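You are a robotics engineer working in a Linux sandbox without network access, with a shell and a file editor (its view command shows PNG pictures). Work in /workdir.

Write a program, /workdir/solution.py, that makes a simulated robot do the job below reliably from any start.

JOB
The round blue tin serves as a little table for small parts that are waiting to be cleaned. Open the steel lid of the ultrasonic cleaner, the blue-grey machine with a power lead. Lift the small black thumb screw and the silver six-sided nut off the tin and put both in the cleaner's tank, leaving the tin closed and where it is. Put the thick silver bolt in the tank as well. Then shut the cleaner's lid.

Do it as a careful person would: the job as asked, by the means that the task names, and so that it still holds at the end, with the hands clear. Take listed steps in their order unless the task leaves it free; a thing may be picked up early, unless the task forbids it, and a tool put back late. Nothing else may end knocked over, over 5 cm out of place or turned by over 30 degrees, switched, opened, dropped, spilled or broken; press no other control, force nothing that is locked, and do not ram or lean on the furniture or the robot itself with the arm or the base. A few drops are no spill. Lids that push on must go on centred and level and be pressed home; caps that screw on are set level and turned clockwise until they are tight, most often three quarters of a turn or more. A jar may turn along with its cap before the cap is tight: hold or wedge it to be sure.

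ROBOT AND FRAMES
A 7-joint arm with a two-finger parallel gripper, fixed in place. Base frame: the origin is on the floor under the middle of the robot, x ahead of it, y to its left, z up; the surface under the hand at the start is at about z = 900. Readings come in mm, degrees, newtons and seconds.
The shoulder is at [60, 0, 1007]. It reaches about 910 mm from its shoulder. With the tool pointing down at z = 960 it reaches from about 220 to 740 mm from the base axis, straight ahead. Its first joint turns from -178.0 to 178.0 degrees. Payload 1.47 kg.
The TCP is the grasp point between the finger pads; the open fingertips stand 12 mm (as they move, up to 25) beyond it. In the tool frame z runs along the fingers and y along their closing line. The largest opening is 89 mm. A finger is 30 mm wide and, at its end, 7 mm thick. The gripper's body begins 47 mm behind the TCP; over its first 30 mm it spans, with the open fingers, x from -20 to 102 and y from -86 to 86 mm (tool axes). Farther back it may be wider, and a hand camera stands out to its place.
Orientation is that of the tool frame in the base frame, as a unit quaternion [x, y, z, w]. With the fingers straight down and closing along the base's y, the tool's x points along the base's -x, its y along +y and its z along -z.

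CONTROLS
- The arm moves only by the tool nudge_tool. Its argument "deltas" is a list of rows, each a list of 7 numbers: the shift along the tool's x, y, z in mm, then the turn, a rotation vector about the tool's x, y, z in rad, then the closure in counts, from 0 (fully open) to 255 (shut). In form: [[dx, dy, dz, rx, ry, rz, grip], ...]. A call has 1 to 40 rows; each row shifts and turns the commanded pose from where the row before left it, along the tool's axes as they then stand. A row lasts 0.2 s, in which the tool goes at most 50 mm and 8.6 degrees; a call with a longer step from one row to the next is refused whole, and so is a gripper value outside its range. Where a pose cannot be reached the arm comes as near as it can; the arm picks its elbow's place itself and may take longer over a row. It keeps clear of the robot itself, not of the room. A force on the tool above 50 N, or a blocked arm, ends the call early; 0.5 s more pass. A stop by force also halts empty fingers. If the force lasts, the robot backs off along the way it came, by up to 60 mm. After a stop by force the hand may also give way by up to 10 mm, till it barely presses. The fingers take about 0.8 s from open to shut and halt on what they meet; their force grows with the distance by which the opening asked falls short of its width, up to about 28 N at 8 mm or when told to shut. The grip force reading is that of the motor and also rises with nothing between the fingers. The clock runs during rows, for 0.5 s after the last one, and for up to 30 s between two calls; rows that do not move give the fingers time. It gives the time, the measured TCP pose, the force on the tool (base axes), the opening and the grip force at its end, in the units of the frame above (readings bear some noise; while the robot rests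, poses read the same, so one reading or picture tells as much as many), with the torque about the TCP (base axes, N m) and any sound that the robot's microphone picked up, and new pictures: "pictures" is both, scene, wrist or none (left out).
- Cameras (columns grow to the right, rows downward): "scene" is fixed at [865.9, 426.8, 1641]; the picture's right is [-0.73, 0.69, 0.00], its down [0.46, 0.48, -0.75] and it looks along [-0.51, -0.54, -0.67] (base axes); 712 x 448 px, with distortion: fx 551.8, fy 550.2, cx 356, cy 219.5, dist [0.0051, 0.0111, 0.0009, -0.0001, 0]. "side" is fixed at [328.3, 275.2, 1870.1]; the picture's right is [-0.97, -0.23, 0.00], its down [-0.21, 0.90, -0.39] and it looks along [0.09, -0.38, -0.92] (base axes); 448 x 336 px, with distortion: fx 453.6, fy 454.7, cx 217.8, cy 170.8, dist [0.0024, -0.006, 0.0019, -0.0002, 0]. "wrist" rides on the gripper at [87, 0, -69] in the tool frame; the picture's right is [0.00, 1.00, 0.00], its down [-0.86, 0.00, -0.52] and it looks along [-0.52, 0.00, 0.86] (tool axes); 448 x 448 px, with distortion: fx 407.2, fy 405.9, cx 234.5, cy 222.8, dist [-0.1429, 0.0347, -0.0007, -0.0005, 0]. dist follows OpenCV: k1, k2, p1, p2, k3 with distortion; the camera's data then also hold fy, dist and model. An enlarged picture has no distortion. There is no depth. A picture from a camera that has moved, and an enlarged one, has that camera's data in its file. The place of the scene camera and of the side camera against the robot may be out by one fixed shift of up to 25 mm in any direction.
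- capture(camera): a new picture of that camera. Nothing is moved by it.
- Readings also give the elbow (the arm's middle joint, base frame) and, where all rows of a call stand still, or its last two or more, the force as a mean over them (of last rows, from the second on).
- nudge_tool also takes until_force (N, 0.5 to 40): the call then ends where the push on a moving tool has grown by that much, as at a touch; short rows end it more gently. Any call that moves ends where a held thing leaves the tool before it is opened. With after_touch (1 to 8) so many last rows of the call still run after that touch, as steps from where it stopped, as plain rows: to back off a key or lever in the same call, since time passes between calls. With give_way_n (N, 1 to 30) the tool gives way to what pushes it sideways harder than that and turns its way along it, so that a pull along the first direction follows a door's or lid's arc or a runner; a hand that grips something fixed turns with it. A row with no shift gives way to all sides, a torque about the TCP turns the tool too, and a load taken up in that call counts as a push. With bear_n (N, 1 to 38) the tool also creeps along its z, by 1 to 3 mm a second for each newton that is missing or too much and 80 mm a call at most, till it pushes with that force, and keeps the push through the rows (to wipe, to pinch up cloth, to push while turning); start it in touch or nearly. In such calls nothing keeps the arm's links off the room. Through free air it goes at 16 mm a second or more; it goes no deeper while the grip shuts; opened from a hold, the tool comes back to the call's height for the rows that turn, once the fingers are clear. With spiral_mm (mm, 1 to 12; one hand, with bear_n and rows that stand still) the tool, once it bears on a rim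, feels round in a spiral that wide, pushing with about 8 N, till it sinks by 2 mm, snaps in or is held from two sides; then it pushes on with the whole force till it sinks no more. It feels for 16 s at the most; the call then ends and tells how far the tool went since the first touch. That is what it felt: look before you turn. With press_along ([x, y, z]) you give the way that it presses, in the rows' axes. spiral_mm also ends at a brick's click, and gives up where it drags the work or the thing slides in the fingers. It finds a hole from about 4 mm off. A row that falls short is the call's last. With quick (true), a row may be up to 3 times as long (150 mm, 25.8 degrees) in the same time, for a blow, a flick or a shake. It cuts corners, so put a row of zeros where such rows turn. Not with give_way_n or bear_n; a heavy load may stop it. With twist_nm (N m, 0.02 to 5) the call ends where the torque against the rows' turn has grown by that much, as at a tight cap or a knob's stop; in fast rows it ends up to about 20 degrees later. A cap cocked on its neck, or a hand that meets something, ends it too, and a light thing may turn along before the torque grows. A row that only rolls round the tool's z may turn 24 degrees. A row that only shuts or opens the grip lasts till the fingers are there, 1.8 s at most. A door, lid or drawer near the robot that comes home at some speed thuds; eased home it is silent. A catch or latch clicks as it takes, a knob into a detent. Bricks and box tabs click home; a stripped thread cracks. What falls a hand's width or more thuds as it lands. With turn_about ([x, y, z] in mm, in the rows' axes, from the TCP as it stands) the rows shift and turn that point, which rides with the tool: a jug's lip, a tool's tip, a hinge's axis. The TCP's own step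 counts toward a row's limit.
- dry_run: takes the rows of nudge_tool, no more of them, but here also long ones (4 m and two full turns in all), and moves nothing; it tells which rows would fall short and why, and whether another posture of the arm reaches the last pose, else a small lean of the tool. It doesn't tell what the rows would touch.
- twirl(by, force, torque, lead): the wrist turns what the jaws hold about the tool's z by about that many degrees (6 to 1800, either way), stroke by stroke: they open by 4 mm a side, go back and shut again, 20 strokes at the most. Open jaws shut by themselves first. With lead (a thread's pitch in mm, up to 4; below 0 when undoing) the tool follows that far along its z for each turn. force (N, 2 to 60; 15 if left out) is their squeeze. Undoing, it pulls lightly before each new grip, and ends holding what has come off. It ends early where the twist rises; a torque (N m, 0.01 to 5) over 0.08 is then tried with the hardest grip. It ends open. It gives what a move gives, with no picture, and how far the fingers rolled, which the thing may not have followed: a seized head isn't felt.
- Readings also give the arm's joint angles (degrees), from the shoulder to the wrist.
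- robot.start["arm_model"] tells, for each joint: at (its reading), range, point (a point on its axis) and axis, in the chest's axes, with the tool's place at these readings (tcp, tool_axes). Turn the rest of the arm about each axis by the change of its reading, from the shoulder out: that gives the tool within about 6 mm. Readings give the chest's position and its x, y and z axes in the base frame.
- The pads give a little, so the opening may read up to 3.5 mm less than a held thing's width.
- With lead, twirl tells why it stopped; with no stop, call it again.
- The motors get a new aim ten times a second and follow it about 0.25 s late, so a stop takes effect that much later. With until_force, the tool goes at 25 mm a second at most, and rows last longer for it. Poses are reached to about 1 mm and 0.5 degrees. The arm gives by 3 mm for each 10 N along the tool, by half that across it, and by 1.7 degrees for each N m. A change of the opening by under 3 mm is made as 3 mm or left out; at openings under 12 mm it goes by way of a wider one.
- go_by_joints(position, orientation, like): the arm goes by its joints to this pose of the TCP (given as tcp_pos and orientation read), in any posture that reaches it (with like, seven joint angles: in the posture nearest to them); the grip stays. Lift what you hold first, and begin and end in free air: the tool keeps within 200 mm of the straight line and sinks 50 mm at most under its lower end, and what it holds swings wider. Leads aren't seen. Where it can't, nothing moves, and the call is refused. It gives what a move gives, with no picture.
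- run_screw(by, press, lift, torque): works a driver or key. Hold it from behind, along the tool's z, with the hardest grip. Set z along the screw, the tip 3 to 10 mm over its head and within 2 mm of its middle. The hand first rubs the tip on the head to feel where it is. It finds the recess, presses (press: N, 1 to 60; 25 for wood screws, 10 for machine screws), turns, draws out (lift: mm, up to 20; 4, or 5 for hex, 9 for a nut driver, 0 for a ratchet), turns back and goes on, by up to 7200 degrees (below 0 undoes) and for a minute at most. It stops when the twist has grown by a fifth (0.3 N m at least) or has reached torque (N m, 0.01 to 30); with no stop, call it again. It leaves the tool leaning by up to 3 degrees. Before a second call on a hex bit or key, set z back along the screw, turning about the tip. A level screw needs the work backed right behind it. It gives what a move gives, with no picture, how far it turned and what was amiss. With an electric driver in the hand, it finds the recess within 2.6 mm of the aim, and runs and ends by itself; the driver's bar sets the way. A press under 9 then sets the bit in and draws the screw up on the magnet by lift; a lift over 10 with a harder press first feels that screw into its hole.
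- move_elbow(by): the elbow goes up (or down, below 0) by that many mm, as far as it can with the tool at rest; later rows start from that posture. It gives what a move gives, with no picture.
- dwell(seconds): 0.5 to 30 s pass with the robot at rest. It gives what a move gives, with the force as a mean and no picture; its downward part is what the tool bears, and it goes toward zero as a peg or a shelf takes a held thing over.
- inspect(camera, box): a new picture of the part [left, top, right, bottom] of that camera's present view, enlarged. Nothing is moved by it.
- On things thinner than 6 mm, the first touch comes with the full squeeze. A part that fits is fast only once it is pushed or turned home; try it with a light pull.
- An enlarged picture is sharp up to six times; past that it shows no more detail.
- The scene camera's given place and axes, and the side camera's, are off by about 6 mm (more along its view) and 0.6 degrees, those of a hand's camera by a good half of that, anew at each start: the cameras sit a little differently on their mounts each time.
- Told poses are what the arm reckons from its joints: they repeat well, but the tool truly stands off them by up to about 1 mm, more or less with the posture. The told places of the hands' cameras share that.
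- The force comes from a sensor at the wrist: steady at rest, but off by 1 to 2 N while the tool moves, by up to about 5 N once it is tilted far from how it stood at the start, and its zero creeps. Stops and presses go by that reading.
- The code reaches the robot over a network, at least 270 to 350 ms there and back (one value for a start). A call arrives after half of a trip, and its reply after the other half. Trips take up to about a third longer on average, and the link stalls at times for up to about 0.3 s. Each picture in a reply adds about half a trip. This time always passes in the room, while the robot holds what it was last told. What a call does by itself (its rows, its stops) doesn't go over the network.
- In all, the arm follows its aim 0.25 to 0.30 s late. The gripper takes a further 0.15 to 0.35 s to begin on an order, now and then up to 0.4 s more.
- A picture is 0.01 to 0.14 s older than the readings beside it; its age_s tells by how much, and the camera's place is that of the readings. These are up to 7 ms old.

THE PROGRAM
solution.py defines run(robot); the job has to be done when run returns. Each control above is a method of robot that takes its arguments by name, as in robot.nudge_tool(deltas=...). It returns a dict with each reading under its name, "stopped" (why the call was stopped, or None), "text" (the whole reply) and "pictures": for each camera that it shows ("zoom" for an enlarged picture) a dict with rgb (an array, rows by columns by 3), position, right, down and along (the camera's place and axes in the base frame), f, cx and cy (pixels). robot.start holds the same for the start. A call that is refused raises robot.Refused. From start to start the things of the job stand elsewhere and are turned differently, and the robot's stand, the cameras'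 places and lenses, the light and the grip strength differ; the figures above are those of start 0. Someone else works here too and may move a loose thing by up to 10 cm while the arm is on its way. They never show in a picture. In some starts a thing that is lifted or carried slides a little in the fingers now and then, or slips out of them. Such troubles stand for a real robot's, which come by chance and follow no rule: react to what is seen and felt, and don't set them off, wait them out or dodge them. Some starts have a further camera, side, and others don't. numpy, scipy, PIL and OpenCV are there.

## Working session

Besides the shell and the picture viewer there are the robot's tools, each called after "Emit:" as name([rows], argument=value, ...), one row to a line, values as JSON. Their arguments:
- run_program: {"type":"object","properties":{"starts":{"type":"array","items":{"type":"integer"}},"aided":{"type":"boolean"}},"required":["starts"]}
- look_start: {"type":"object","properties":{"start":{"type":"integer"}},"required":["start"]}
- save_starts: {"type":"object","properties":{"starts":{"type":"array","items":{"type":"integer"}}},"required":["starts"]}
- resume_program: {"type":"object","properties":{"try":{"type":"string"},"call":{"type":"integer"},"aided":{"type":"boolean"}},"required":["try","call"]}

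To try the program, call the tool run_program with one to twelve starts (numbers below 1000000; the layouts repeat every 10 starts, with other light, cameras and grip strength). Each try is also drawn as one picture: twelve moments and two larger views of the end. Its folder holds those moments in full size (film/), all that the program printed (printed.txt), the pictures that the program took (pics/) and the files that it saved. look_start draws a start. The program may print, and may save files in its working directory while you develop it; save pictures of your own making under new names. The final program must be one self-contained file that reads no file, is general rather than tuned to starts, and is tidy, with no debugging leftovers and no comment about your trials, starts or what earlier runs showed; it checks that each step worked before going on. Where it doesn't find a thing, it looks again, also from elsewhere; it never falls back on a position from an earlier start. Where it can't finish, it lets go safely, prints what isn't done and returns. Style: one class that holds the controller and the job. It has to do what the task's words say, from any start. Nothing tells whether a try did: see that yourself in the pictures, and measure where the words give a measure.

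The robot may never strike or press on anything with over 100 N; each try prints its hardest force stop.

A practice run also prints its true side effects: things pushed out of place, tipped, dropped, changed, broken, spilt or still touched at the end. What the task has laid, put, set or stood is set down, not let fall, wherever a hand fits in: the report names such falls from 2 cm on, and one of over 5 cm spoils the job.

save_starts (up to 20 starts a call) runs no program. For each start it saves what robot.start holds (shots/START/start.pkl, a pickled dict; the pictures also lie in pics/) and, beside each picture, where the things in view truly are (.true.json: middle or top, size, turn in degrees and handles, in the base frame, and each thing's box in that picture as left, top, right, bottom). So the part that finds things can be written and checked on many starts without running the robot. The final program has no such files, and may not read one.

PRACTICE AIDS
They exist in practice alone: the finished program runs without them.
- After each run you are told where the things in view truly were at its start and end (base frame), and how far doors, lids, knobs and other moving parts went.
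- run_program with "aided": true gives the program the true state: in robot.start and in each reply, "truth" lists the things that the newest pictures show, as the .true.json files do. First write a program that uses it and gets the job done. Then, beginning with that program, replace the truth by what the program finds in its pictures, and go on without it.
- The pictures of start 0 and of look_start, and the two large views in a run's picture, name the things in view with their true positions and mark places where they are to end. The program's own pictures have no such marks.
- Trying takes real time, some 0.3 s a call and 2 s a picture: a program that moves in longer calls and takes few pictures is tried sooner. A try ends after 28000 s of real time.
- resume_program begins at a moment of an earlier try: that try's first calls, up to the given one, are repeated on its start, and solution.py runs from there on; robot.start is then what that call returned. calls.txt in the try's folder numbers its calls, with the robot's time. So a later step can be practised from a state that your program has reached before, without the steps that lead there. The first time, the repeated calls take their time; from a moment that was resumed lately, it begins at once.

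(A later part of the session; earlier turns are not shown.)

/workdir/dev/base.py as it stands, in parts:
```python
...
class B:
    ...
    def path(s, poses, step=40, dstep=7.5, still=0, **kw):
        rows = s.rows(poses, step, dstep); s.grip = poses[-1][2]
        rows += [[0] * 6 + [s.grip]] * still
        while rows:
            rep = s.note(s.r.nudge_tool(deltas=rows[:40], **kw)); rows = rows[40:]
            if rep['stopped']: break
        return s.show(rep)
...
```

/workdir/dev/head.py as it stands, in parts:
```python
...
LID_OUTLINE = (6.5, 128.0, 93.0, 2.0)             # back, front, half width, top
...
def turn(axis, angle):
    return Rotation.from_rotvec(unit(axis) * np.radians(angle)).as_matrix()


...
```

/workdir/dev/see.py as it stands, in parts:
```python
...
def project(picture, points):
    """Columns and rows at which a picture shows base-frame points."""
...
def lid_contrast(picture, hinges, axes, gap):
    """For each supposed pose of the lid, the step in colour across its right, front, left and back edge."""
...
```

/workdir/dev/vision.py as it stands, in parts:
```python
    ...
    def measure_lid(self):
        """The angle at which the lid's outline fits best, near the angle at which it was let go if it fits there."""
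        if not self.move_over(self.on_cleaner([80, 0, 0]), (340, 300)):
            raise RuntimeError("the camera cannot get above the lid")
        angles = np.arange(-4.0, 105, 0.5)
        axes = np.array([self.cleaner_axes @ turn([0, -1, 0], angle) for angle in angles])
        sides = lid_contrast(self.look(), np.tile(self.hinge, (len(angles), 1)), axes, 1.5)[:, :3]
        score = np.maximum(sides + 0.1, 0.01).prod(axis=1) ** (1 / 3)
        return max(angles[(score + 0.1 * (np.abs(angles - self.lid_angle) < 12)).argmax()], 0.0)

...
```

Emit:
run_program(starts=[0,1,3,4,5,8], aided=true)

```text
start 0: the program ran to its end; ended at 305 s after 166 calls; force stops 0; side effects: thumb short was dropped, not set down; spare nut was dropped, not set down; small thumb screw was let fall 9 cm into its place; nut was let fall 9 cm into its place; picture: runs/012_start0/film.png
truly, at the start (base frame, mm): cleaner lid middle [396.0, 65.0, 1030.0], turned to -0.0 degrees (shut 0.0, open 100.0); small thumb screw middle [650.0, 34.0, 936.0], turned 90.0 degrees; nut middle [650.0, 70.0, 927.0], turned 90.0 degrees; bolt middle [709.0, -32.0, 909.0], turned 89.0 degrees; paste wax tin middle [650.0, 50.0, 910.0], turned 90.0 degrees; cleaner start key middle [467.0, 107.0, 972.0], slid to -0.0 (shut 0.0, open 3.0); cleaner plug middle [313.0, -180.0, 952.0], turned 90.0 degrees; cleaner lead middle [404.0, -127.0, 914.0]; nuts drawer middle [325.0, -305.0, 1027.0], slid to 0.0 (shut 0.0, open 85.0); shims drawer middle [325.0, -305.0, 982.0], slid to 0.0 (shut 0.0, open 85.0); wax tin lid middle [650.0, 50.0, 919.0], turned 90.0 degrees; nylon cleaning brush middle [510.0, -240.0, 908.0], turned 174.0 degrees; swivels drawer middle [325.0, -305.0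, 937.0], slid to 0.0 (shut 0.0, open 85.0); washers drawer middle [325.0, -380.0, 1027.0], slid to 0.0 (shut 0.0, open 85.0)
truly, at the end (base frame, mm): cleaner lid middle [317.0, 65.0, 1097.0], turned to 99.4 degrees (shut 0.0, open 100.0); small thumb screw middle [413.0, 23.0, 969.0], turned -74.0 degrees; cleaner tank middle [395.0, 65.0, 992.0], turned 90.0 degrees; nut middle [614.0, 77.0, 904.0], turned 86.0 degrees; bolt middle [395.0, 72.0, 967.0], turned 4.0 degrees; paste wax tin middle [651.0, 50.0, 910.0], turned 90.0 degrees; cleaner start key middle [467.0, 107.0, 972.0], slid to -0.0 (shut 0.0, open 3.0); cleaner plug middle [313.0, -180.0, 952.0], turned 90.0 degrees; cleaner lead middle [404.0, -127.0, 914.0]; nuts drawer middle [325.0, -305.0, 1027.0], slid to 0.0 (shut 0.0, open 85.0); wax tin lid middle [651.0, 50.0, 919.0], turned 90.0 degrees; shims drawer middle [325.0, -305.0, 982.0], slid to 0.0 (shut 0.0, open 85.0)
truly, parts that move: cleaner lid turns from 0 (shut) to 100 (open) degrees: -0 at the start, -0 to 99.4 on the way, 99.4 at the end; cleaner start key slides from 0 (shut) to 3 (open) mm: -0 at the start, -0 to -0 on the way, -0 at the end; nuts drawer slides from 0 (shut) to 85 (open) mm: 0 at the start, 0 to 0 on the way, 0 at the end; shims drawer slides from 0 (shut) to 85 (open) mm: 0 at the start, 0 to 0 on the way, 0 at the end; swivels drawer slides from 0 (shut) to 85 (open) mm: 0 at the start, 0 to 0 on the way, 0 at the end; washers drawer slides from 0 (shut) to 85 (open) mm: 0 at the start, 0 to 0 on the way, 0 at the end; kitchen scale tare button slides from 0 (shut) to 2 (open) mm: -0 at the start, -0 to -0 on the way, -0 at the end

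start 1: the program ran to its end; ended at 270 s after 151 calls; force stops 0; side effects: thumb short was dropped, not set down; spare screw was dropped, not set down; small thumb screw was let fall 14 cm into its place; bolt was let fall 9 cm into its place; picture: runs/012_start1/film.png
truly, at the start (base frame, mm): cleaner lid middle [199.0, 432.0, 1030.0], turned to -0.0 degrees (shut 0.0, open 100.0); small thumb screw middle [400.0, 590.0, 936.0], turned 135.0 degrees; nut middle [375.0, 615.0, 927.0], turned 135.0 degrees; bolt middle [496.0, 385.0, 909.0], turned -12.0 degrees; paste wax tin middle [389.0, 601.0, 910.0], turned 135.0 degrees; cleaner plug middle [313.0, 200.0, 952.0], turned 135.0 degrees; nuts drawer middle [410.0, 120.0, 1027.0], slid to 0.0 (shut 0.0, open 85.0); cleaner start key middle [219.0, 512.0, 972.0], slid to -0.0 (shut 0.0, open 3.0); cleaner lead middle [340.0, 301.0, 914.0]; shims drawer middle [410.0, 120.0, 982.0], slid to 0.0 (shut 0.0, open 85.0); washers drawer middle [463.0, 67.0, 1027.0], slid to 0.0 (shut 0.0, open 85.0); swivels drawer middle [410.0, 120.0, 937.0], slid to 0.0 (shut 0.0, open 85.0); studs drawer middle [463.0, 67.0, 982.0], slid to 0.0 (shut 0.0, open 85.0); nylon cleaning brush middle [495.0, 297.0, 908.0], turned -141.0 degrees
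truly, at the end (base frame, mm): cleaner lid middle [142.0, 376.0, 1097.0], turned to 99.6 degrees (shut 0.0, open 100.0); small thumb screw middle [339.0, 398.0, 906.0], turned -162.0 degrees; cleaner tank middle [198.0, 431.0, 992.0], turned 135.0 degrees; nut middle [189.0, 487.0, 965.0], turned 41.0 degrees; bolt middle [201.0, 461.0, 966.0], turned 151.0 degrees; paste wax tin middle [388.0, 601.0, 910.0], turned 135.0 degrees; cleaner start key middle [219.0, 512.0, 972.0], slid to -0.0 (shut 0.0, open 3.0); cleaner plug middle [313.0, 200.0, 952.0], turned 135.0 degrees; cleaner lead middle [340.0, 301.0, 914.0]; nuts drawer middle [410.0, 120.0, 1027.0], slid to 0.0 (shut 0.0, open 85.0); shims drawer middle [410.0, 120.0, 982.0], slid to 0.0 (shut 0.0, open 85.0); wax tin lid middle [388.0, 601.0, 919.0], turned 135.0 degrees; swivels drawer middle [410.0, 120.0, 937.0], slid to 0.0 (shut 0.0, open 85.0)
truly, parts that move: cleaner lid turns from 0 (shut) to 100 (open) degrees: -0 at the start, -0 to 99.6 on the way, 99.6 at the end; nuts drawer slides from 0 (shut) to 85 (open) mm: 0 at the start, 0 to 0 on the way, 0 at the end; cleaner start key slides from 0 (shut) to 3 (open) mm: -0 at the start, -0 to -0 on the way, -0 at the end; shims drawer slides from 0 (shut) to 85 (open) mm: 0 at the start, 0 to 0 on the way, 0 at the end; washers drawer slides from 0 (shut) to 85 (open) mm: 0 at the start, 0 to 0 on the way, 0 at the end; swivels drawer slides from 0 (shut) to 85 (open) mm: 0 at the start, 0 to 0 on the way, 0 at the end; studs drawer slides from 0 (shut) to 85 (open) mm: 0 at the start, 0 to 0 on the way, 0 at the end; kitchen scale tare button slides from 0 (shut) to 2 (open) mm: -0 at the start, -0 to -0 on the way, -0 at the end

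start 3: the program ran to its end; ended at 474 s after 257 calls; force stops 0; side effects: spare screw was dropped, not set down; bolt was let fall 10 cm into its place; picture: runs/012_start3/film.png
truly, at the start (base frame, mm): cleaner lid middle [269.0, 361.0, 1030.0], turned to -0.0 degrees (shut 0.0, open 100.0); small thumb screw middle [471.0, 519.0, 936.0], turned 135.0 degrees; nut middle [445.0, 544.0, 927.0], turned 135.0 degrees; bolt middle [393.0, 593.0, 909.0], turned -11.0 degrees; paste wax tin middle [460.0, 530.0, 910.0], turned 135.0 degrees
truly, at the end (base frame, mm): cleaner lid middle [213.0, 305.0, 1097.0], turned to 99.7 degrees (shut 0.0, open 100.0); small thumb screw middle [398.0, 365.0, 908.0], turned -109.0 degrees; cleaner tank middle [269.0, 361.0, 992.0], turned 135.0 degrees; nut middle [914.0, 548.0, 904.0], turned -176.0 degrees; bolt middle [331.0, 475.0, 907.0], turned -57.0 degrees; paste wax tin middle [460.0, 530.0, 910.0], turned 135.0 degrees; cleaner start key middle [290.0, 441.0, 972.0], slid to -0.0 (shut 0.0, open 3.0); wax tin lid middle [460.0, 530.0, 919.0], turned 135.0 degrees; cleaner lead middle [411.0, 231.0, 914.0]; cleaner plug middle [384.0, 129.0, 952.0], turned 135.0 degrees; nylon cleaning brush middle [566.0, 226.0, 908.0], turned -141.0 degrees
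truly, parts that move: cleaner lid turns from 0 (shut) to 100 (open) degrees: -0 at the start, -0 to 99.7 on the way, 99.7 at the end; nuts drawer slides from 0 (shut) to 85 (open) mm: 0 at the start, 0 to 0 on the way, 0 at the end; cleaner start key slides from 0 (shut) to 3 (open) mm: -0 at the start, -0 to -0 on the way, -0 at the end; shims drawer slides from 0 (shut) to 85 (open) mm: 0 at the start, 0 to 0 on the way, 0 at the end; swivels drawer slides from 0 (shut) to 85 (open) mm: 0 at the start, 0 to 0 on the way, 0 at the end; kitchen scale tare button slides from 0 (shut) to 2 (open) mm: -0 at the start, -0 to -0 on the way, -0 at the end; washers drawer slides from 0 (shut) to 85 (open) mm: 0 at the start, 0 to 0 on the way, 0 at the end; studs drawer slides from 0 (shut) to 85 (open) mm: 0 at the start, 0 to 0 on the way, 0 at the end

start 4: the program ran to its end; ended at 382 s after 213 calls; force stops 0; side effects: thumb short was dropped, not set down; small thumb screw was let fall 14 cm into its place; picture: runs/012_start4/film.png
truly, at the start (base frame, mm): cleaner lid middle [396.0, 165.0, 1030.0], turned to -0.0 degrees (shut 0.0, open 100.0); small thumb screw middle [650.0, 135.0, 936.0], turned 90.0 degrees; nut middle [650.0, 170.0, 927.0], turned 90.0 degrees; bolt middle [736.0, -4.0, 909.0], turned 166.0 degrees; paste wax tin middle [650.0, 150.0, 910.0], turned 90.0 degrees; nuts drawer middle [325.0, -205.0, 1027.0], slid to 0.0 (shut 0.0, open 85.0); shims drawer middle [325.0, -205.0, 982.0], slid to 0.0 (shut 0.0, open 85.0); studs drawer middle [325.0, -280.0, 982.0], slid to 0.0 (shut 0.0, open 85.0); small parts cabinet middle [321.0, -280.0, 979.0], turned 90.0 degrees; swivels drawer middle [325.0, -205.0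, 937.0], slid to 0.0 (shut 0.0, open 85.0); cleaner plug middle [313.0, -80.0, 952.0], turned 90.0 degrees; jags drawer middle [325.0, -280.0, 937.0], slid to 0.0 (shut 0.0, open 85.0); cleaner lead middle [403.0, -27.0, 914.0]; nylon cleaning brush middle [510.0, -140.0, 908.0], turned 174.0 degrees; kitchen scale middle [515.0, -290.0, 909.0], turned 90.0 degrees; kitchen scale tare button middle [601.0, -235.0, 919.0], slid to -0.0 (shut 0.0, open 2.0)
truly, at the end (base frame, mm): cleaner lid middle [316.0, 165.0, 1097.0], turned to 99.6 degrees (shut 0.0, open 100.0); small thumb screw middle [767.0, 235.0, 906.0], turned 118.0 degrees; cleaner tank middle [395.0, 165.0, 992.0], turned 90.0 degrees; nut middle [426.0, 213.0, 965.0], turned 68.0 degrees; bolt middle [394.0, 171.0, 970.0], turned -1.0 degrees; paste wax tin middle [650.0, 150.0, 910.0], turned 90.0 degrees; cleaner start key middle [466.0, 207.0, 972.0], slid to -0.0 (shut 0.0, open 3.0); cleaner plug middle [313.0, -80.0, 952.0], turned 90.0 degrees; cleaner lead middle [403.0, -27.0, 914.0]; nuts drawer middle [325.0, -205.0, 1027.0], slid to 0.0 (shut 0.0, open 85.0); shims drawer middle [325.0, -205.0, 982.0], slid to 0.0 (shut 0.0, open 85.0); wax tin lid middle [650.0, 150.0, 919.0], turned 90.0 degrees; swivels drawer middle [325.0, -205.0, 937.0], slid to 0.0 (shut 0.0, open 85.0)
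truly, parts that move: cleaner lid turns from 0 (shut) to 100 (open) degrees: -0 at the start, -0 to 99.6 on the way, 99.6 at the end; nuts drawer slides from 0 (shut) to 85 (open) mm: 0 at the start, 0 to 0 on the way, 0 at the end; shims drawer slides from 0 (shut) to 85 (open) mm: 0 at the start, 0 to 0 on the way, 0 at the end; studs drawer slides from 0 (shut) to 85 (open) mm: 0 at the start, 0 to 0 on the way, 0 at the end; swivels drawer slides from 0 (shut) to 85 (open) mm: 0 at the start, 0 to 0 on the way, 0 at the end; jags drawer slides from 0 (shut) to 85 (open) mm: 0 at the start, 0 to 0 on the way, 0 at the end; kitchen scale tare button slides from 0 (shut) to 2 (open) mm: -0 at the start, -0 to -0 on the way, -0 at the end; cleaner start key slides from 0 (shut) to 3 (open) mm: -0 at the start, -0 to -0 on the way, -0 at the end

start 5: the program ran to its end; ended at 593 s after 328 calls; force stops 0; side effects: brush was pushed out of place; spare screw was dropped, not set down; bolt was let fall 19 cm into its place; picture: runs/012_start5/film.png
truly, at the start (base frame, mm): cleaner lid middle [305.0, 397.0, 1030.0], turned to -0.0 degrees (shut 0.0, open 100.0); small thumb screw middle [506.0, 555.0, 936.0], turned 135.0 degrees; nut middle [481.0, 580.0, 927.0], turned 135.0 degrees; bolt middle [535.0, 332.0, 909.0], turned -27.0 degrees; paste wax tin middle [495.0, 566.0, 910.0], turned 135.0 degrees; nuts drawer middle [516.0, 85.0, 1027.0], slid to 0.0 (shut 0.0, open 85.0); cleaner plug middle [419.0, 165.0, 952.0], turned 135.0 degrees; shims drawer middle [516.0, 85.0, 982.0], slid to 0.0 (shut 0.0, open 85.0); washers drawer middle [569.0, 32.0, 1027.0], slid to 0.0 (shut 0.0, open 85.0); studs drawer middle [569.0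, 32.0, 982.0], slid to 0.0 (shut 0.0, open 85.0); swivels drawer middle [516.0, 85.0, 937.0], slid to 0.0 (shut 0.0, open 85.0); screws drawer middle [622.0, -21.0, 1027.0], slid to 0.0 (shut 0.0, open 85.0); small parts cabinet middle [566.0, 29.0, 979.0], turned 135.0 degrees; jags drawer middle [569.0, 32.0, 937.0], slid to 0.0 (shut 0.0, open 85.0); cleaner lead middle [446.0, 266.0, 914.0]; springs drawer middle [622.0, -21.0, 982.0], slid to 0.0 (shut 0.0, open 85.0)
truly, at the end (base frame, mm): cleaner lid middle [248.0, 340.0, 1097.0], turned to 99.6 degrees (shut 0.0, open 100.0); small thumb screw middle [339.0, 399.0, 969.0], turned 134.0 degrees; cleaner tank middle [304.0, 396.0, 992.0], turned 135.0 degrees; nut middle [286.0, 440.0, 965.0], turned -75.0 degrees; bolt middle [628.0, 246.0, 906.0], turned 44.0 degrees; paste wax tin middle [495.0, 566.0, 910.0], turned 135.0 degrees; nylon cleaning brush middle [650.0, 241.0, 907.0], turned -129.0 degrees; kitchen scale tare button middle [733.0, 259.0, 919.0], slid to -0.0 (shut 0.0, open 2.0); kitchen scale middle [711.0, 159.0, 909.0], turned 135.0 degrees; rifle scope middle [790.0, 306.0, 929.0], turned 137.0 degrees; shims drawer middle [516.0, 85.0, 982.0], slid to 0.0 (shut 0.0, open 85.0); cleaner lead middle [446.0, 266.0, 914.0]; nuts drawer middle [516.0, 85.0, 1027.0], slid to 0.0 (shut 0.0, open 85.0); swivels drawer middle [516.0, 85.0, 937.0], slid to 0.0 (shut 0.0, open 85.0); studs drawer middle [569.0, 32.0, 982.0], slid to 0.0 (shut 0.0, open 85.0); washers drawer middle [569.0, 32.0, 1027.0], slid to 0.0 (shut 0.0, open 85.0)
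truly, parts that move: cleaner lid turns from 0 (shut) to 100 (open) degrees: -0 at the start, -0 to 99.6 on the way, 99.6 at the end; nuts drawer slides from 0 (shut) to 85 (open) mm: 0 at the start, 0 to 0 on the way, 0 at the end; shims drawer slides from 0 (shut) to 85 (open) mm: 0 at the start, 0 to 0 on the way, 0 at the end; washers drawer slides from 0 (shut) to 85 (open) mm: 0 at the start, 0 to 0 on the way, 0 at the end; studs drawer slides from 0 (shut) to 85 (open) mm: 0 at the start, 0 to 0 on the way, 0 at the end; swivels drawer slides from 0 (shut) to 85 (open) mm: 0 at the start, 0 to 0 on the way, 0 at the end; screws drawer slides from 0 (shut) to 85 (open) mm: 0 at the start, 0 to 0 on the way, 0 at the end; jags drawer slides from 0 (shut) to 85 (open) mm: 0 at the start, 0 to 0 on the way, 0 at the end

start 8: the program crashed; ended at 113 s after 48 calls; force stops 0; side effects: none; picture: runs/012_start8/film.png
truly, at the start (base frame, mm): cleaner lid middle [397.0, -163.0, 1030.0], turned to -0.0 degrees (shut 0.0, open 100.0); small thumb screw middle [555.0, -365.0, 936.0], turned 45.0 degrees; nut middle [580.0, -339.0, 927.0], turned 45.0 degrees; bolt middle [482.0, -248.0, 909.0], turned -133.0 degrees; paste wax tin middle [566.0, -354.0, 910.0], turned 45.0 degrees
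truly, at the end (base frame, mm): cleaner lid middle [340.0, -107.0, 1097.0], turned to 100.0 degrees (shut 0.0, open 100.0); small thumb screw middle [555.0, -365.0, 936.0], turned 45.0 degrees; cleaner tank middle [396.0, -163.0, 992.0], turned 45.0 degrees; nut middle [580.0, -339.0, 927.0], turned 45.0 degrees; bolt middle [482.0, -248.0, 909.0], turned -133.0 degrees; paste wax tin middle [566.0, -354.0, 910.0], turned 45.0 degrees; cleaner start key middle [476.0, -183.0, 972.0], slid to -0.0 (shut 0.0, open 3.0); cleaner plug middle [165.0, -278.0, 952.0], turned 45.0 degrees; cleaner lead middle [266.0, -304.0, 914.0]; nuts drawer middle [85.0, -375.0, 1027.0], slid to 0.0 (shut 0.0, open 85.0)
truly, parts that move: cleaner lid turns from 0 (shut) to 100 (open) degrees: -0 at the start, -0 to 100 on the way, 100 at the end; cleaner start key slides from 0 (shut) to 3 (open) mm: -0 at the start, -0 to -0 on the way, -0 at the end; nuts drawer slides from 0 (shut) to 85 (open) mm: 0 at the start, 0 to 0 on the way, 0 at the end; shims drawer slides from 0 (shut) to 85 (open) mm: 0 at the start, 0 to 0 on the way, 0 at the end; swivels drawer slides from 0 (shut) to 85 (open) mm: 0 at the start, 0 to 0 on the way, 0 at the end
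Traceback (most recent call last):
  File "solution.py", line 943, in run
    def run(robot): Stress(robot).work()
                    ~~~~~~~~~~~~~~~~~~^^
  File "solution.py", line 938, in work
    self.locate_cleaner(); self.open_lid(); self.locate_tin()
                           ~~~~~~~~~~~~~^^
  File "solution.py", line 749, in open_lid
    self.bring_lid(LID_OPEN, 6.0)
    ~~~~~~~~~~~~~~^^^^^^^^^^^^^^^
  File "solution.py", line 746, in bring_lid
    raise RuntimeError(f"the lid stands at {self.lid_angle:.0f} degrees")
RuntimeError: the lid stands at 8 degrees
```

```bash
cd /workdir && for d in runs/012_*; do echo == $d; grep -E "DROP|RESULT|LEANT|pick.*False" $d/log.txt | cut -c1-130; done
```

```text
== runs/012_start0
DROP screw [252, -28, 11] -> [211, -66, -124] r477 tilt 74 yaw -74 
DROP screw [110, -32, 45] -> [86, -42, -61] r354 tilt 90 yaw -74 IN
RESULT ok thumb screw [86, -42, -61] r354 tilt 90 yaw -74
DROP nut [276, 12, 0] -> [287, 13, -126] r559 tilt 0 yaw 86 
RESULT FAIL the hand cannot get at the nut [287, 13, -126] r559 tilt 0 yaw 86
DROP bolt [214, -41, 35] -> [183, -46, -124] r450 tilt 120 yaw -8 
DROP bolt [139, -26, 46] -> [242, 23, -124] r516 tilt 119 yaw -66 
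RESULT ok bolt [68, 7, -63] r342 tilt 119 yaw 4
== runs/012_start1
DROP screw [134, -26, 45] -> [144, -123, -124] r486 tilt 74 yaw -27 
RESULT FAIL the hand cannot get at the thumb screw [144, -123, -124] r486 tilt 74 yaw -27
DROP nut [257, 16, 12] -> [229, 17, -126] r606 tilt 0 yaw 19 
DROP nut [207, 20, 1] -> [206, 24, -126] r587 tilt 0 yaw 23 
RESULT ok nut [97, 44, -65] r500 tilt 0 yaw -1
DROP bolt [83, -16, 46] -> [91, 19, -64] r482 tilt 172 yaw -74 IN
RESULT ok bolt [91, 19, -64] r482 tilt 172 yaw -74
== runs/012_start3
DROP screw [158, -26, 45] -> [163, -88, -122] r497 tilt 90 yaw 26 
RESULT FAIL the hand cannot get at the thumb screw [163, -88, -122] r497 tilt 90 yaw 26
DROP nut [136, 30, 44] -> [657, -323, -126] r1015 tilt 0 yaw -41 
RESULT FAIL the nut is nowhere to be seen [657, -323, -126] r1015 tilt 0 yaw -41
DROP bolt [199, 46, 27] -> [195, 38, -123] r548 tilt 60 yaw 74 
297 #96 pick <[332.8, 477.0, 906.7] h6.7 n2 hd122 obs1> -> False 
326 #98 pick <[333.0, 476.7, 906.7] h6.7 n2 hd123 obs1> -> False 
356 #100 pick <[332.8, 476.8, 906.7] h6.7 n2 hd123 obs1> -> False 
385 #102 pick <[332.4, 476.5, 906.7] h6.7 n2 hd123 obs1> -> False 
415 #104 pick <[332.0, 475.9, 906.7] h6.7 n2 hd124 obs1> -> False 
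444 #106 pick <[332.1, 476.0, 906.7] h6.7 n2 hd125 obs1> -> False 
473 #108 pick <[332.1, 475.6, 906.7] h6.7 n2 hd126 obs1> -> False 
RESULT FAIL the bolt did not get into the tank [194, 38, -123] r547 tilt 60 yaw 78
== runs/012_start4
DROP screw [135, -25, 46] -> [440, 69, -124] r745 tilt 74 yaw -62 
RESULT FAIL the hand cannot get at the thumb screw [440, 69, -124] r745 tilt 74 yaw -62
DROP nut [205, 20, 36] -> [188, 61, -126] r508 tilt 0 yaw -88 
DROP nut [186, 61, 45] -> [193, 67, -126] r516 tilt 180 yaw 78 
209 #45 pick <[519.3, 232.5, 904.0] h4 n36 hd22 obs1> -> False 
RESULT ok nut [99, 47, -65] r423 tilt 180 yaw 68
DROP bolt [336, -134, -13] -> [294, -137, -121] r562 tilt 0 yaw 44 
DROP bolt [216, -88, 6] -> [271, -73, -121] r546 tilt 0 yaw 34 
RESULT ok bolt [67, 5, -60] r375 tilt 0 yaw -1
== runs/012_start5
DROP screw [275, -28, 2] -> [227, -73, -122] r612 tilt 90 yaw -33 
DROP screw [199, -57, 22] -> [215, 51, -124] r619 tilt 74 yaw -31 
RESULT ok thumb screw [96, -22, -61] r487 tilt 90 yaw 89
DROP nut [160, 27, 45] -> [185, 18, -122] r582 tilt 90 yaw 0 
DROP nut [186, 17, 45] -> [255, 20, -126] r651 tilt 0 yaw 82 
RESULT ok nut [87, 44, -65] r495 tilt 0 yaw 60
DROP bolt [140, -121, 45] -> [50, -152, -119] r436 tilt 117 yaw -80 
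407 #94 pick <[396.7, 275.4, 906.7] h6.7 n2 hd-43 obs1> -> False 
DROP bolt [55, -100, 101] -> [193, -334, -124] r619 tilt 119 yaw -1 
499 #121 pick <[628.8, 242.3, 906.7] h6.7 n2 hd-144 obs1> -> False 
518 #123 pick <[628.7, 242.7, 906.7] h6.7 n2 hd-142 obs1> -> False 
544 #125 pick <[628.8, 242.6, 906.7] h6.7 n2 hd-143 obs1> -> False 
568 #127 pick <[628.5, 242.4, 906.7] h6.7 n2 hd-143 obs1> -> False 
592 #129 pick <[628.9, 242.7, 906.7] h6.7 n2 hd-143 obs1> -> False 
RESULT FAIL the bolt did not get into the tank [193, -334, -124] r619 tilt 119 yaw -1
== runs/012_start8
```

```bash
cd /workdir && cut -c1-170 runs/012_start8/log.txt | head -12; cat > /tmp/s.py <<'E'
import sys,glob,time,pickle,re; sys.path.insert(0,'dev')
exec(open('dev/head.py').read()+open('dev/see.py').read())
ims=[]
for d in sorted(glob.glob('runs/01[012]_*')):
    ns=[int(re.search(r'#(\d+)',l).group(1)) for l in open(d+'/log.txt') if 'measure_lid' in l][:2]
    out=[]
    for n in ns:
        x=pickle.load(open(d+'/%03d_look.pkl'%n,'rb')); pic=x['pic']; an=np.arange(-4,105,.5); ax=np.array([x['axes']@turn([0,-1,0],a) for a in an])
        sd=lid_contrast(pic,np.tile(x['hinge'],(len(an),1)),ax,1.5)[:,:3]; sc=np.maximum(sd+.1,.01).prod(1)**(1/3)
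        for m in (an>85,an<20):
            i=np.flatnonzero(m)[sc[m].argmax()]; out.append('%5.1f %.2f %s'%(an[i],sc[i],(sd[i]*100).astype(int)))
        out.append('||')
        if n==8 and d[-2:] in('t8','28','20','t3'):
            im=pic['rgb'][...,::-1].copy()
            b,f,h,t=LID_OUTLINE
            for a,c in ((99.5,(0,255,0)),):
                P=x['hinge']+np.array([[b,-h,t],[f,-h,t],[f,0,t],[f,h,t],[b,h,t]])@(x['axes']@turn([0,-1,0],a)).T
                for u,v in zip(*project(pic,P)): cv2.circle(im,(int(u),int(v)),2,c,-1)
            ims.append(im)
    print(d[5:],*out)
cv2.imwrite('/tmp/m.png',np.hstack(ims))
E
python /tmp/s.py
```

```text
8 #0 unwind [388.7, -152.9, 1244.0] z[0.34, -0.16, -0.93] -> True [-26, -32, 0, 108, 0, 82, 0]
26 #7 measure_cleaner [426.0, -190.0, 1051.0] 316.0 -> True hinge [347.4, -113.7, 1030.0] hd 315.0 mount [-0.5, 3.0, -1.5] bench 900.0
37 #7 set_jaws 0.0 -> 24.1 
  arc end F [-1.6, -1.9, 3.7] 24.1
51 #7 swing_lid 98.0 -> None felt 98
55 #8 measure_lid -> 8.0 
65 #8 set_jaws 0.0 -> 0.0 
69 #8 swing_lid 98.0 -> None felt 8
74 #9 measure_lid -> 8.0 
84 #9 set_jaws 0.0 -> 0.0 
88 #9 swing_lid 98.0 -> None felt 8
93 #10 measure_lid -> 8.0 
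010_start20  97.0 0.28 [11 42  8]   9.0 0.33 [32 13 25] ||  89.5 0.15 [ 0 26  0]   0.5 0.70 [59 59 59] ||
010_start24  96.0 0.32 [24 31 13]   8.0 0.31 [29 15 18] ||  89.5 0.15 [ 1 16  1]  -0.5 0.69 [59 58 59] ||
010_start28  96.5 0.33 [23 37 13]   8.0 0.30 [31  8 24] ||  94.5 0.11 [0 3 1]   0.5 0.66 [55 52 59] ||
011_start21  96.5 0.31 [20 37 10]   8.5 0.33 [29 13 28] || 102.5 0.13 [0 3 4]  -0.5 0.69 [58 58 59] ||
011_start22  97.0 0.31 [14 48 11]   9.0 0.33 [31 11 31] ||  94.0 0.11 [1 2 0]   0.0 0.70 [59 59 59] ||
011_start23  96.5 0.33 [23 44  9]   8.5 0.34 [32 14 29] || 104.5 0.12 [0 0 5]  -0.5 0.70 [59 59 59] ||
011_start25  97.0 0.32 [18 48  9]   8.5 0.32 [33  9 28] ||
011_start26  97.0 0.31 [26 45  4]   8.5 0.37 [34 21 26] ||  99.5 0.13 [0 4 4]  -0.5 0.70 [59 59 59] ||
011_start27  96.5 0.32 [20 44  9]   8.5 0.32 [30 13 24] ||
011_start29  97.0 0.29 [14 41  8]   9.0 0.31 [30  9 28] ||  89.5 0.14 [ 0 16  0]   0.5 0.69 [58 58 59] ||
012_start0  96.0 0.31 [20 30 14]   7.5 0.37 [30 22 28] ||
012_start1  97.0 0.33 [21 46 10]   9.0 0.35 [33 15 30] ||
012_start3  96.5 0.30 [22 31 10]   8.0 0.39 [32 26 28] ||
012_start4  97.0 0.33 [25 47  6]   8.5 0.36 [31 23 24] ||
012_start5  96.0 0.33 [26 37 10]   7.5 0.40 [34 22 34] ||
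012_start8  96.5 0.28 [21 27  8]   8.0 0.40 [29 27 32] ||  97.0 0.30 [21 39  7]   8.0 0.41 [31 31 31] ||
```

View /tmp/m.png

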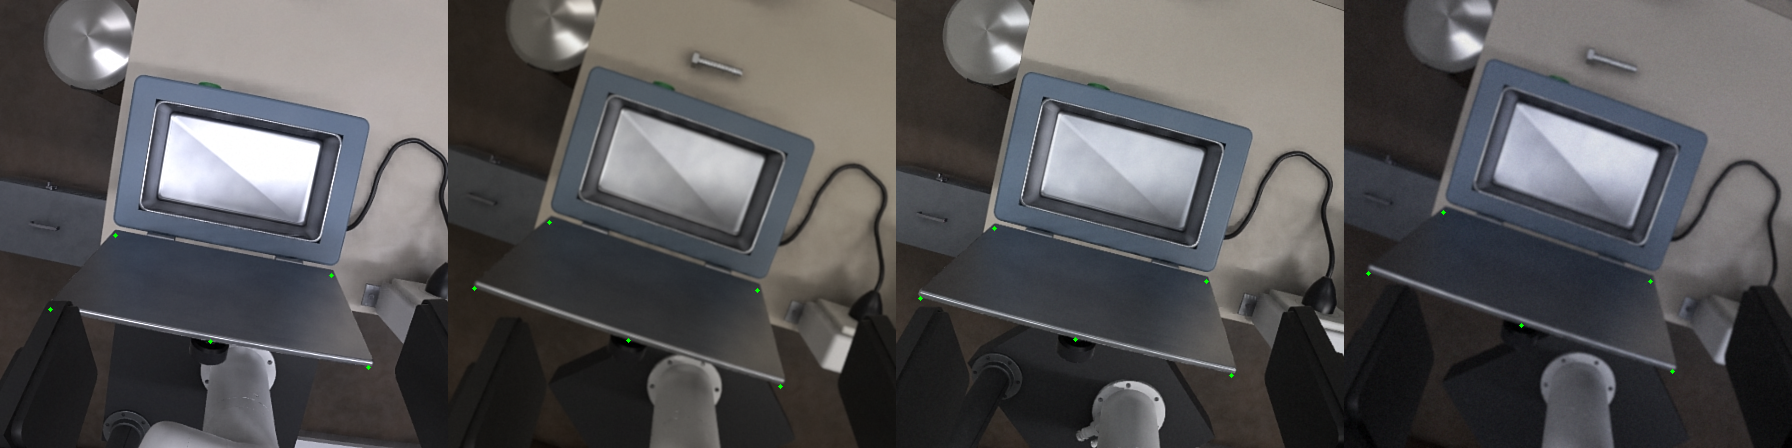

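```bash
cd /workdir && sed -i 's/(score + 0.1 \* (np.abs/(score + 0.3 * (np.abs/' dev/vision.py && grep -B5 -m2 "pick.*False" runs/012_start3/log.txt | cut -c1-200; echo; grep -B5 -m1 "pick.*False" runs/012_start4/log.txt | cut -c1-200;  echo; grep -B4 -m3 "pick.*False" runs/012_start5/log.txt | cut -c1-200; grep -h STOP runs/012_start5/log.txt | cut -c1-230 | head -5
```

```text
DROP bolt [199, 46, 27] -> [195, 38, -123] r548 tilt 60 yaw 74 
274 #96 sight_part bolt [329.0, 484.9, 1056.9] -> <[332.8, 477.0, 906.7] h6.7 n2 hd122 obs1> 
274 #96 plan_grasp <[332.8, 477.0, 906.7] h6.7 n2 hd122 obs1> -> ([332.4, 485.6, 929.3] z[-0.21, -0.01, -0.98] <hd 122>) 
290 #96 feel_down [332.4, 485.6, 929.3] z[-0.21, -0.01, -0.98] -> -1.0 
293 #96 set_jaws 0.0 -> 18.3 
297 #96 pick <[332.8, 477.0, 906.7] h6.7 n2 hd122 obs1> -> False 
303 #98 sight_part bolt [332.8, 477.0, 906.7] -> <[333.0, 476.7, 906.7] h6.7 n2 hd123 obs1> 
303 #98 plan_grasp <[333.0, 476.7, 906.7] h6.7 n2 hd123 obs1> -> ([332.4, 485.4, 929.3] z[-0.21, -0.01, -0.98] <hd 123>) 
319 #98 feel_down [332.4, 485.4, 929.3] z[-0.21, -0.01, -0.98] -> -1.3 
322 #98 set_jaws 0.0 -> 18.3 
326 #98 pick <[333.0, 476.7, 906.7] h6.7 n2 hd123 obs1> -> False 

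188 #45 sight_part nut [512.9, 226.5, 1075.4] -> <[519.3, 232.5, 904.0] h4 n36 hd22 obs1> 
188 #45 plan_grasp <[519.3, 232.5, 904.0] h4 n36 hd22 obs1> -> ([516.3, 231.3, 928.2] z[-0.26, -0.1, -0.96] <hd 22>) 
204 #45 feel_down [516.3, 231.3, 928.2] z[-0.26, -0.1, -0.96] -> -0.4 
206 #45 set_jaws 0.0 -> 16.6 
  STOP {} 208.2 [516.2, 231.5, 971.8] time: 208.2 | tcp_pos: [516.2, 231.5, 971.8] | orientation: [0.973, 0.184, -0.137, 0.027] | contact_force: [0.2, -0.3, -0.8] | wrist_torque: [0.05, 0.08, 0.01] | 
209 #45 pick <[519.3, 232.5, 904.0] h4 n36 hd22 obs1> -> False 

366 #74 sight_part bolt [440.4, 360.1, 1075.0] -> None 
391 #94 sight_part bolt [392.9, 276.5, 908.0] -> <[396.7, 275.4, 906.7] h6.7 n2 hd-43 obs1> 
391 #94 plan_grasp <[396.7, 275.4, 906.7] h6.7 n2 hd-43 obs1> -> ([398.8, 273.4, 926.8] z[-0.1, 0.09, -0.99] <hd -43>) 
405 #94 feel_down [398.8, 273.4, 926.8] z[-0.1, 0.09, -0.99] -> 7.1 
407 #94 pick <[396.7, 275.4, 906.7] h6.7 n2 hd-43 obs1> -> False 
--
466 #107 sight_part bolt [291.9, 637.7, 908.0] -> None 
484 #121 sight_part bolt [628.7, 241.9, 908.0] -> <[628.8, 242.3, 906.7] h6.7 n2 hd-144 obs1> 
484 #121 plan_grasp <[628.8, 242.3, 906.7] h6.7 n2 hd-144 obs1> -> ([628.8, 242.3, 925.0] z[0.0, 0.0, -1.0] <hd 36>) 
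497 #121 feel_down [628.8, 242.3, 925.0] z[0.0, 0.0, -1.0] -> 12.9 
499 #121 pick <[628.8, 242.3, 906.7] h6.7 n2 hd-144 obs1> -> False 
503 #123 sight_part bolt [628.8, 242.3, 906.7] -> <[628.7, 242.7, 906.7] h6.7 n2 hd-142 obs1> 
503 #123 plan_grasp <[628.7, 242.7, 906.7] h6.7 n2 hd-142 obs1> -> ([628.7, 242.7, 925.0] z[0.0, 0.0, -1.0] <hd 38>) 
516 #123 feel_down [628.7, 242.7, 925.0] z[0.0, 0.0, -1.0] -> 12.7 
518 #123 pick <[628.7, 242.7, 906.7] h6.7 n2 hd-142 obs1> -> False 
```

```bash
cd /workdir && ls && ls dev && wc -l dev/*.py && cat build.sh && cat dev/head.py
```

```text
build.sh
dev
m.png
m2.png
m_scene_0a.png
m_scene_0b.png
m_scene_10a.png
m_scene_10b.png
m_side_0.png
m_side_10.png
m_wrist_0.png
m_wrist_10.png
old
pics
runs
shots
solution.py
start0
summ.py
t.py
aided.py
base.py
collect.py
dbg.py
e1.py
e2.py
e3.py
geo.py
head.py
job.py
mont.py
motion.py
motion_dbg.py
parts.py
see.py
stress.py
summ.sh
t_arm.py
t_cl.py
t_cl2.py
t_cl3.py
t_kn.py
t_parts.py
t_plan.py
t_s.py
t_sv.py
tail.py
vision.py
   76 dev/aided.py
   83 dev/base.py
   26 dev/collect.py
   37 dev/dbg.py
   33 dev/e1.py
   32 dev/e2.py
   19 dev/e3.py
   26 dev/geo.py
   83 dev/head.py
  152 dev/job.py
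   12 dev/mont.py
  214 dev/motion.py
  196 dev/motion_dbg.py
  114 dev/parts.py
  125 dev/see.py
   39 dev/stress.py
   22 dev/t_arm.py
   14 dev/t_cl.py
   12 dev/t_cl2.py
   12 dev/t_cl3.py
   24 dev/t_kn.py
   24 dev/t_parts.py
   18 dev/t_plan.py
    8 dev/t_s.py
   19 dev/t_sv.py
    4 dev/tail.py
  175 dev/vision.py
 1599 total
#!/bin/sh
# usage: build.sh [debug|extra files]
cd /workdir && cat dev/head.py dev/see.py dev/parts.py dev/motion.py dev/vision.py dev/job.py dev/tail.py > solution.py
for f in "$@"; do cat dev/$f.py >> solution.py; done
python -m py_compile solution.py && rm -rf __pycache__
"""Put the thumb screw, the nut and the bolt into the ultrasonic cleaner and shut its lid.

Lengths are in mm, angles in degrees and forces in N; places are in the base frame.
The cleaner's own frame sits in the middle of the lid's hinge: x towards the knob, y along the hinge, z up.
"""
from itertools import product
from types import SimpleNamespace

import cv2
import numpy as np
from scipy import ndimage
from scipy.spatial.transform import Rotation

UP = np.array([0.0, 0.0, 1.0])
BENCH_Z = 900.0

# The cleaner, in its own frame.
HINGE_HEIGHT = 130.0
BODY_BOX = ((-3, -100, -130), (133, 100, -3))
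KEY_BOX = ((133, 28, -72), (147, 56, -44))        # the start key, with room round it
LID_BOX = ((0, -94, -3), (129, 94, 3))
KNOB_BOX = ((95, -13, 0), (121, 13, 28))
LID_OUTLINE = (6.5, 128.0, 93.0, 2.0)             # back, front, half width, top
KNOB = np.array([108.0, 0.0, 21.0])               # middle of the knob's head
KNOB_TOP = np.array([108.0, 0.0, 27.0])
KNOB_RADIUS = 12.0
TANK_FLOOR = np.array([67.0, 0.0, -69.0])         # its middle
TANK_HALF = np.array([42.0, 75.0])
RIM = np.array([67.0, 0.0, -4.0])                 # middle of the flat top round the tank
RIM_HALF = np.array([67.0, 100.0])
LID_OPEN = 98.0

# The tin and the parts.
TIN_RADIUS, TIN_HEIGHT = 37.0, 23.0
SCREW, NUT, BOLT = "thumb screw", "nut", "bolt"
THREAD_PITCH = 1.5

# The hand, in the tool frame.
FULL_OPENING = 88.7
FINGER_REACH = 25.0                               # nearly shut fingertips, beyond the TCP
LIFT_OFF = 0.8                                    # fingertips above the support while they shut
HOVER = 60.0
SHUT = 0.0

CLOSE_VIEW = (290, 250, 330, 210)                 # heights of the wrist camera, the best first
GREY_AND_BLUE = np.array([[1 / 3, -2.5], [1 / 3, 0], [1 / 3, 2.5]])


# ---------------------------------------------------------------------- geometry

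def unit(v):
    return np.asarray(v, float) / np.linalg.norm(v)


def turn(axis, angle):
    return Rotation.from_rotvec(unit(axis) * np.radians(angle)).as_matrix()


def level(angle):
    """The level unit vector at this bearing."""
    return np.array([np.cos(np.radians(angle)), np.sin(np.radians(angle)), 0.0])


def bearing(v):
    return np.degrees(np.arctan2(v[1], v[0]))


def wrap(angle, period=360.0):
    return (angle + period / 2) % period - period / 2


def attitude(heading, lean=0.0, towards=None):
    """Tool axes: fingers down, camera side at `heading`, then the tips swung out by `lean` to `towards`."""
    side = level(heading)
    upright = np.column_stack([side, np.cross(side, UP), -UP])
    return turn(np.cross(level(heading if towards is None else towards), UP), lean) @ upright


def box_distance(points, box):
    """Signed distance of points from a box given by two corners."""
    beyond = np.maximum(np.array(box[0]) - points, points - np.array(box[1]))
    return np.linalg.norm(np.maximum(beyond, 0), axis=1) + np.minimum(beyond.max(axis=1), 0)
```

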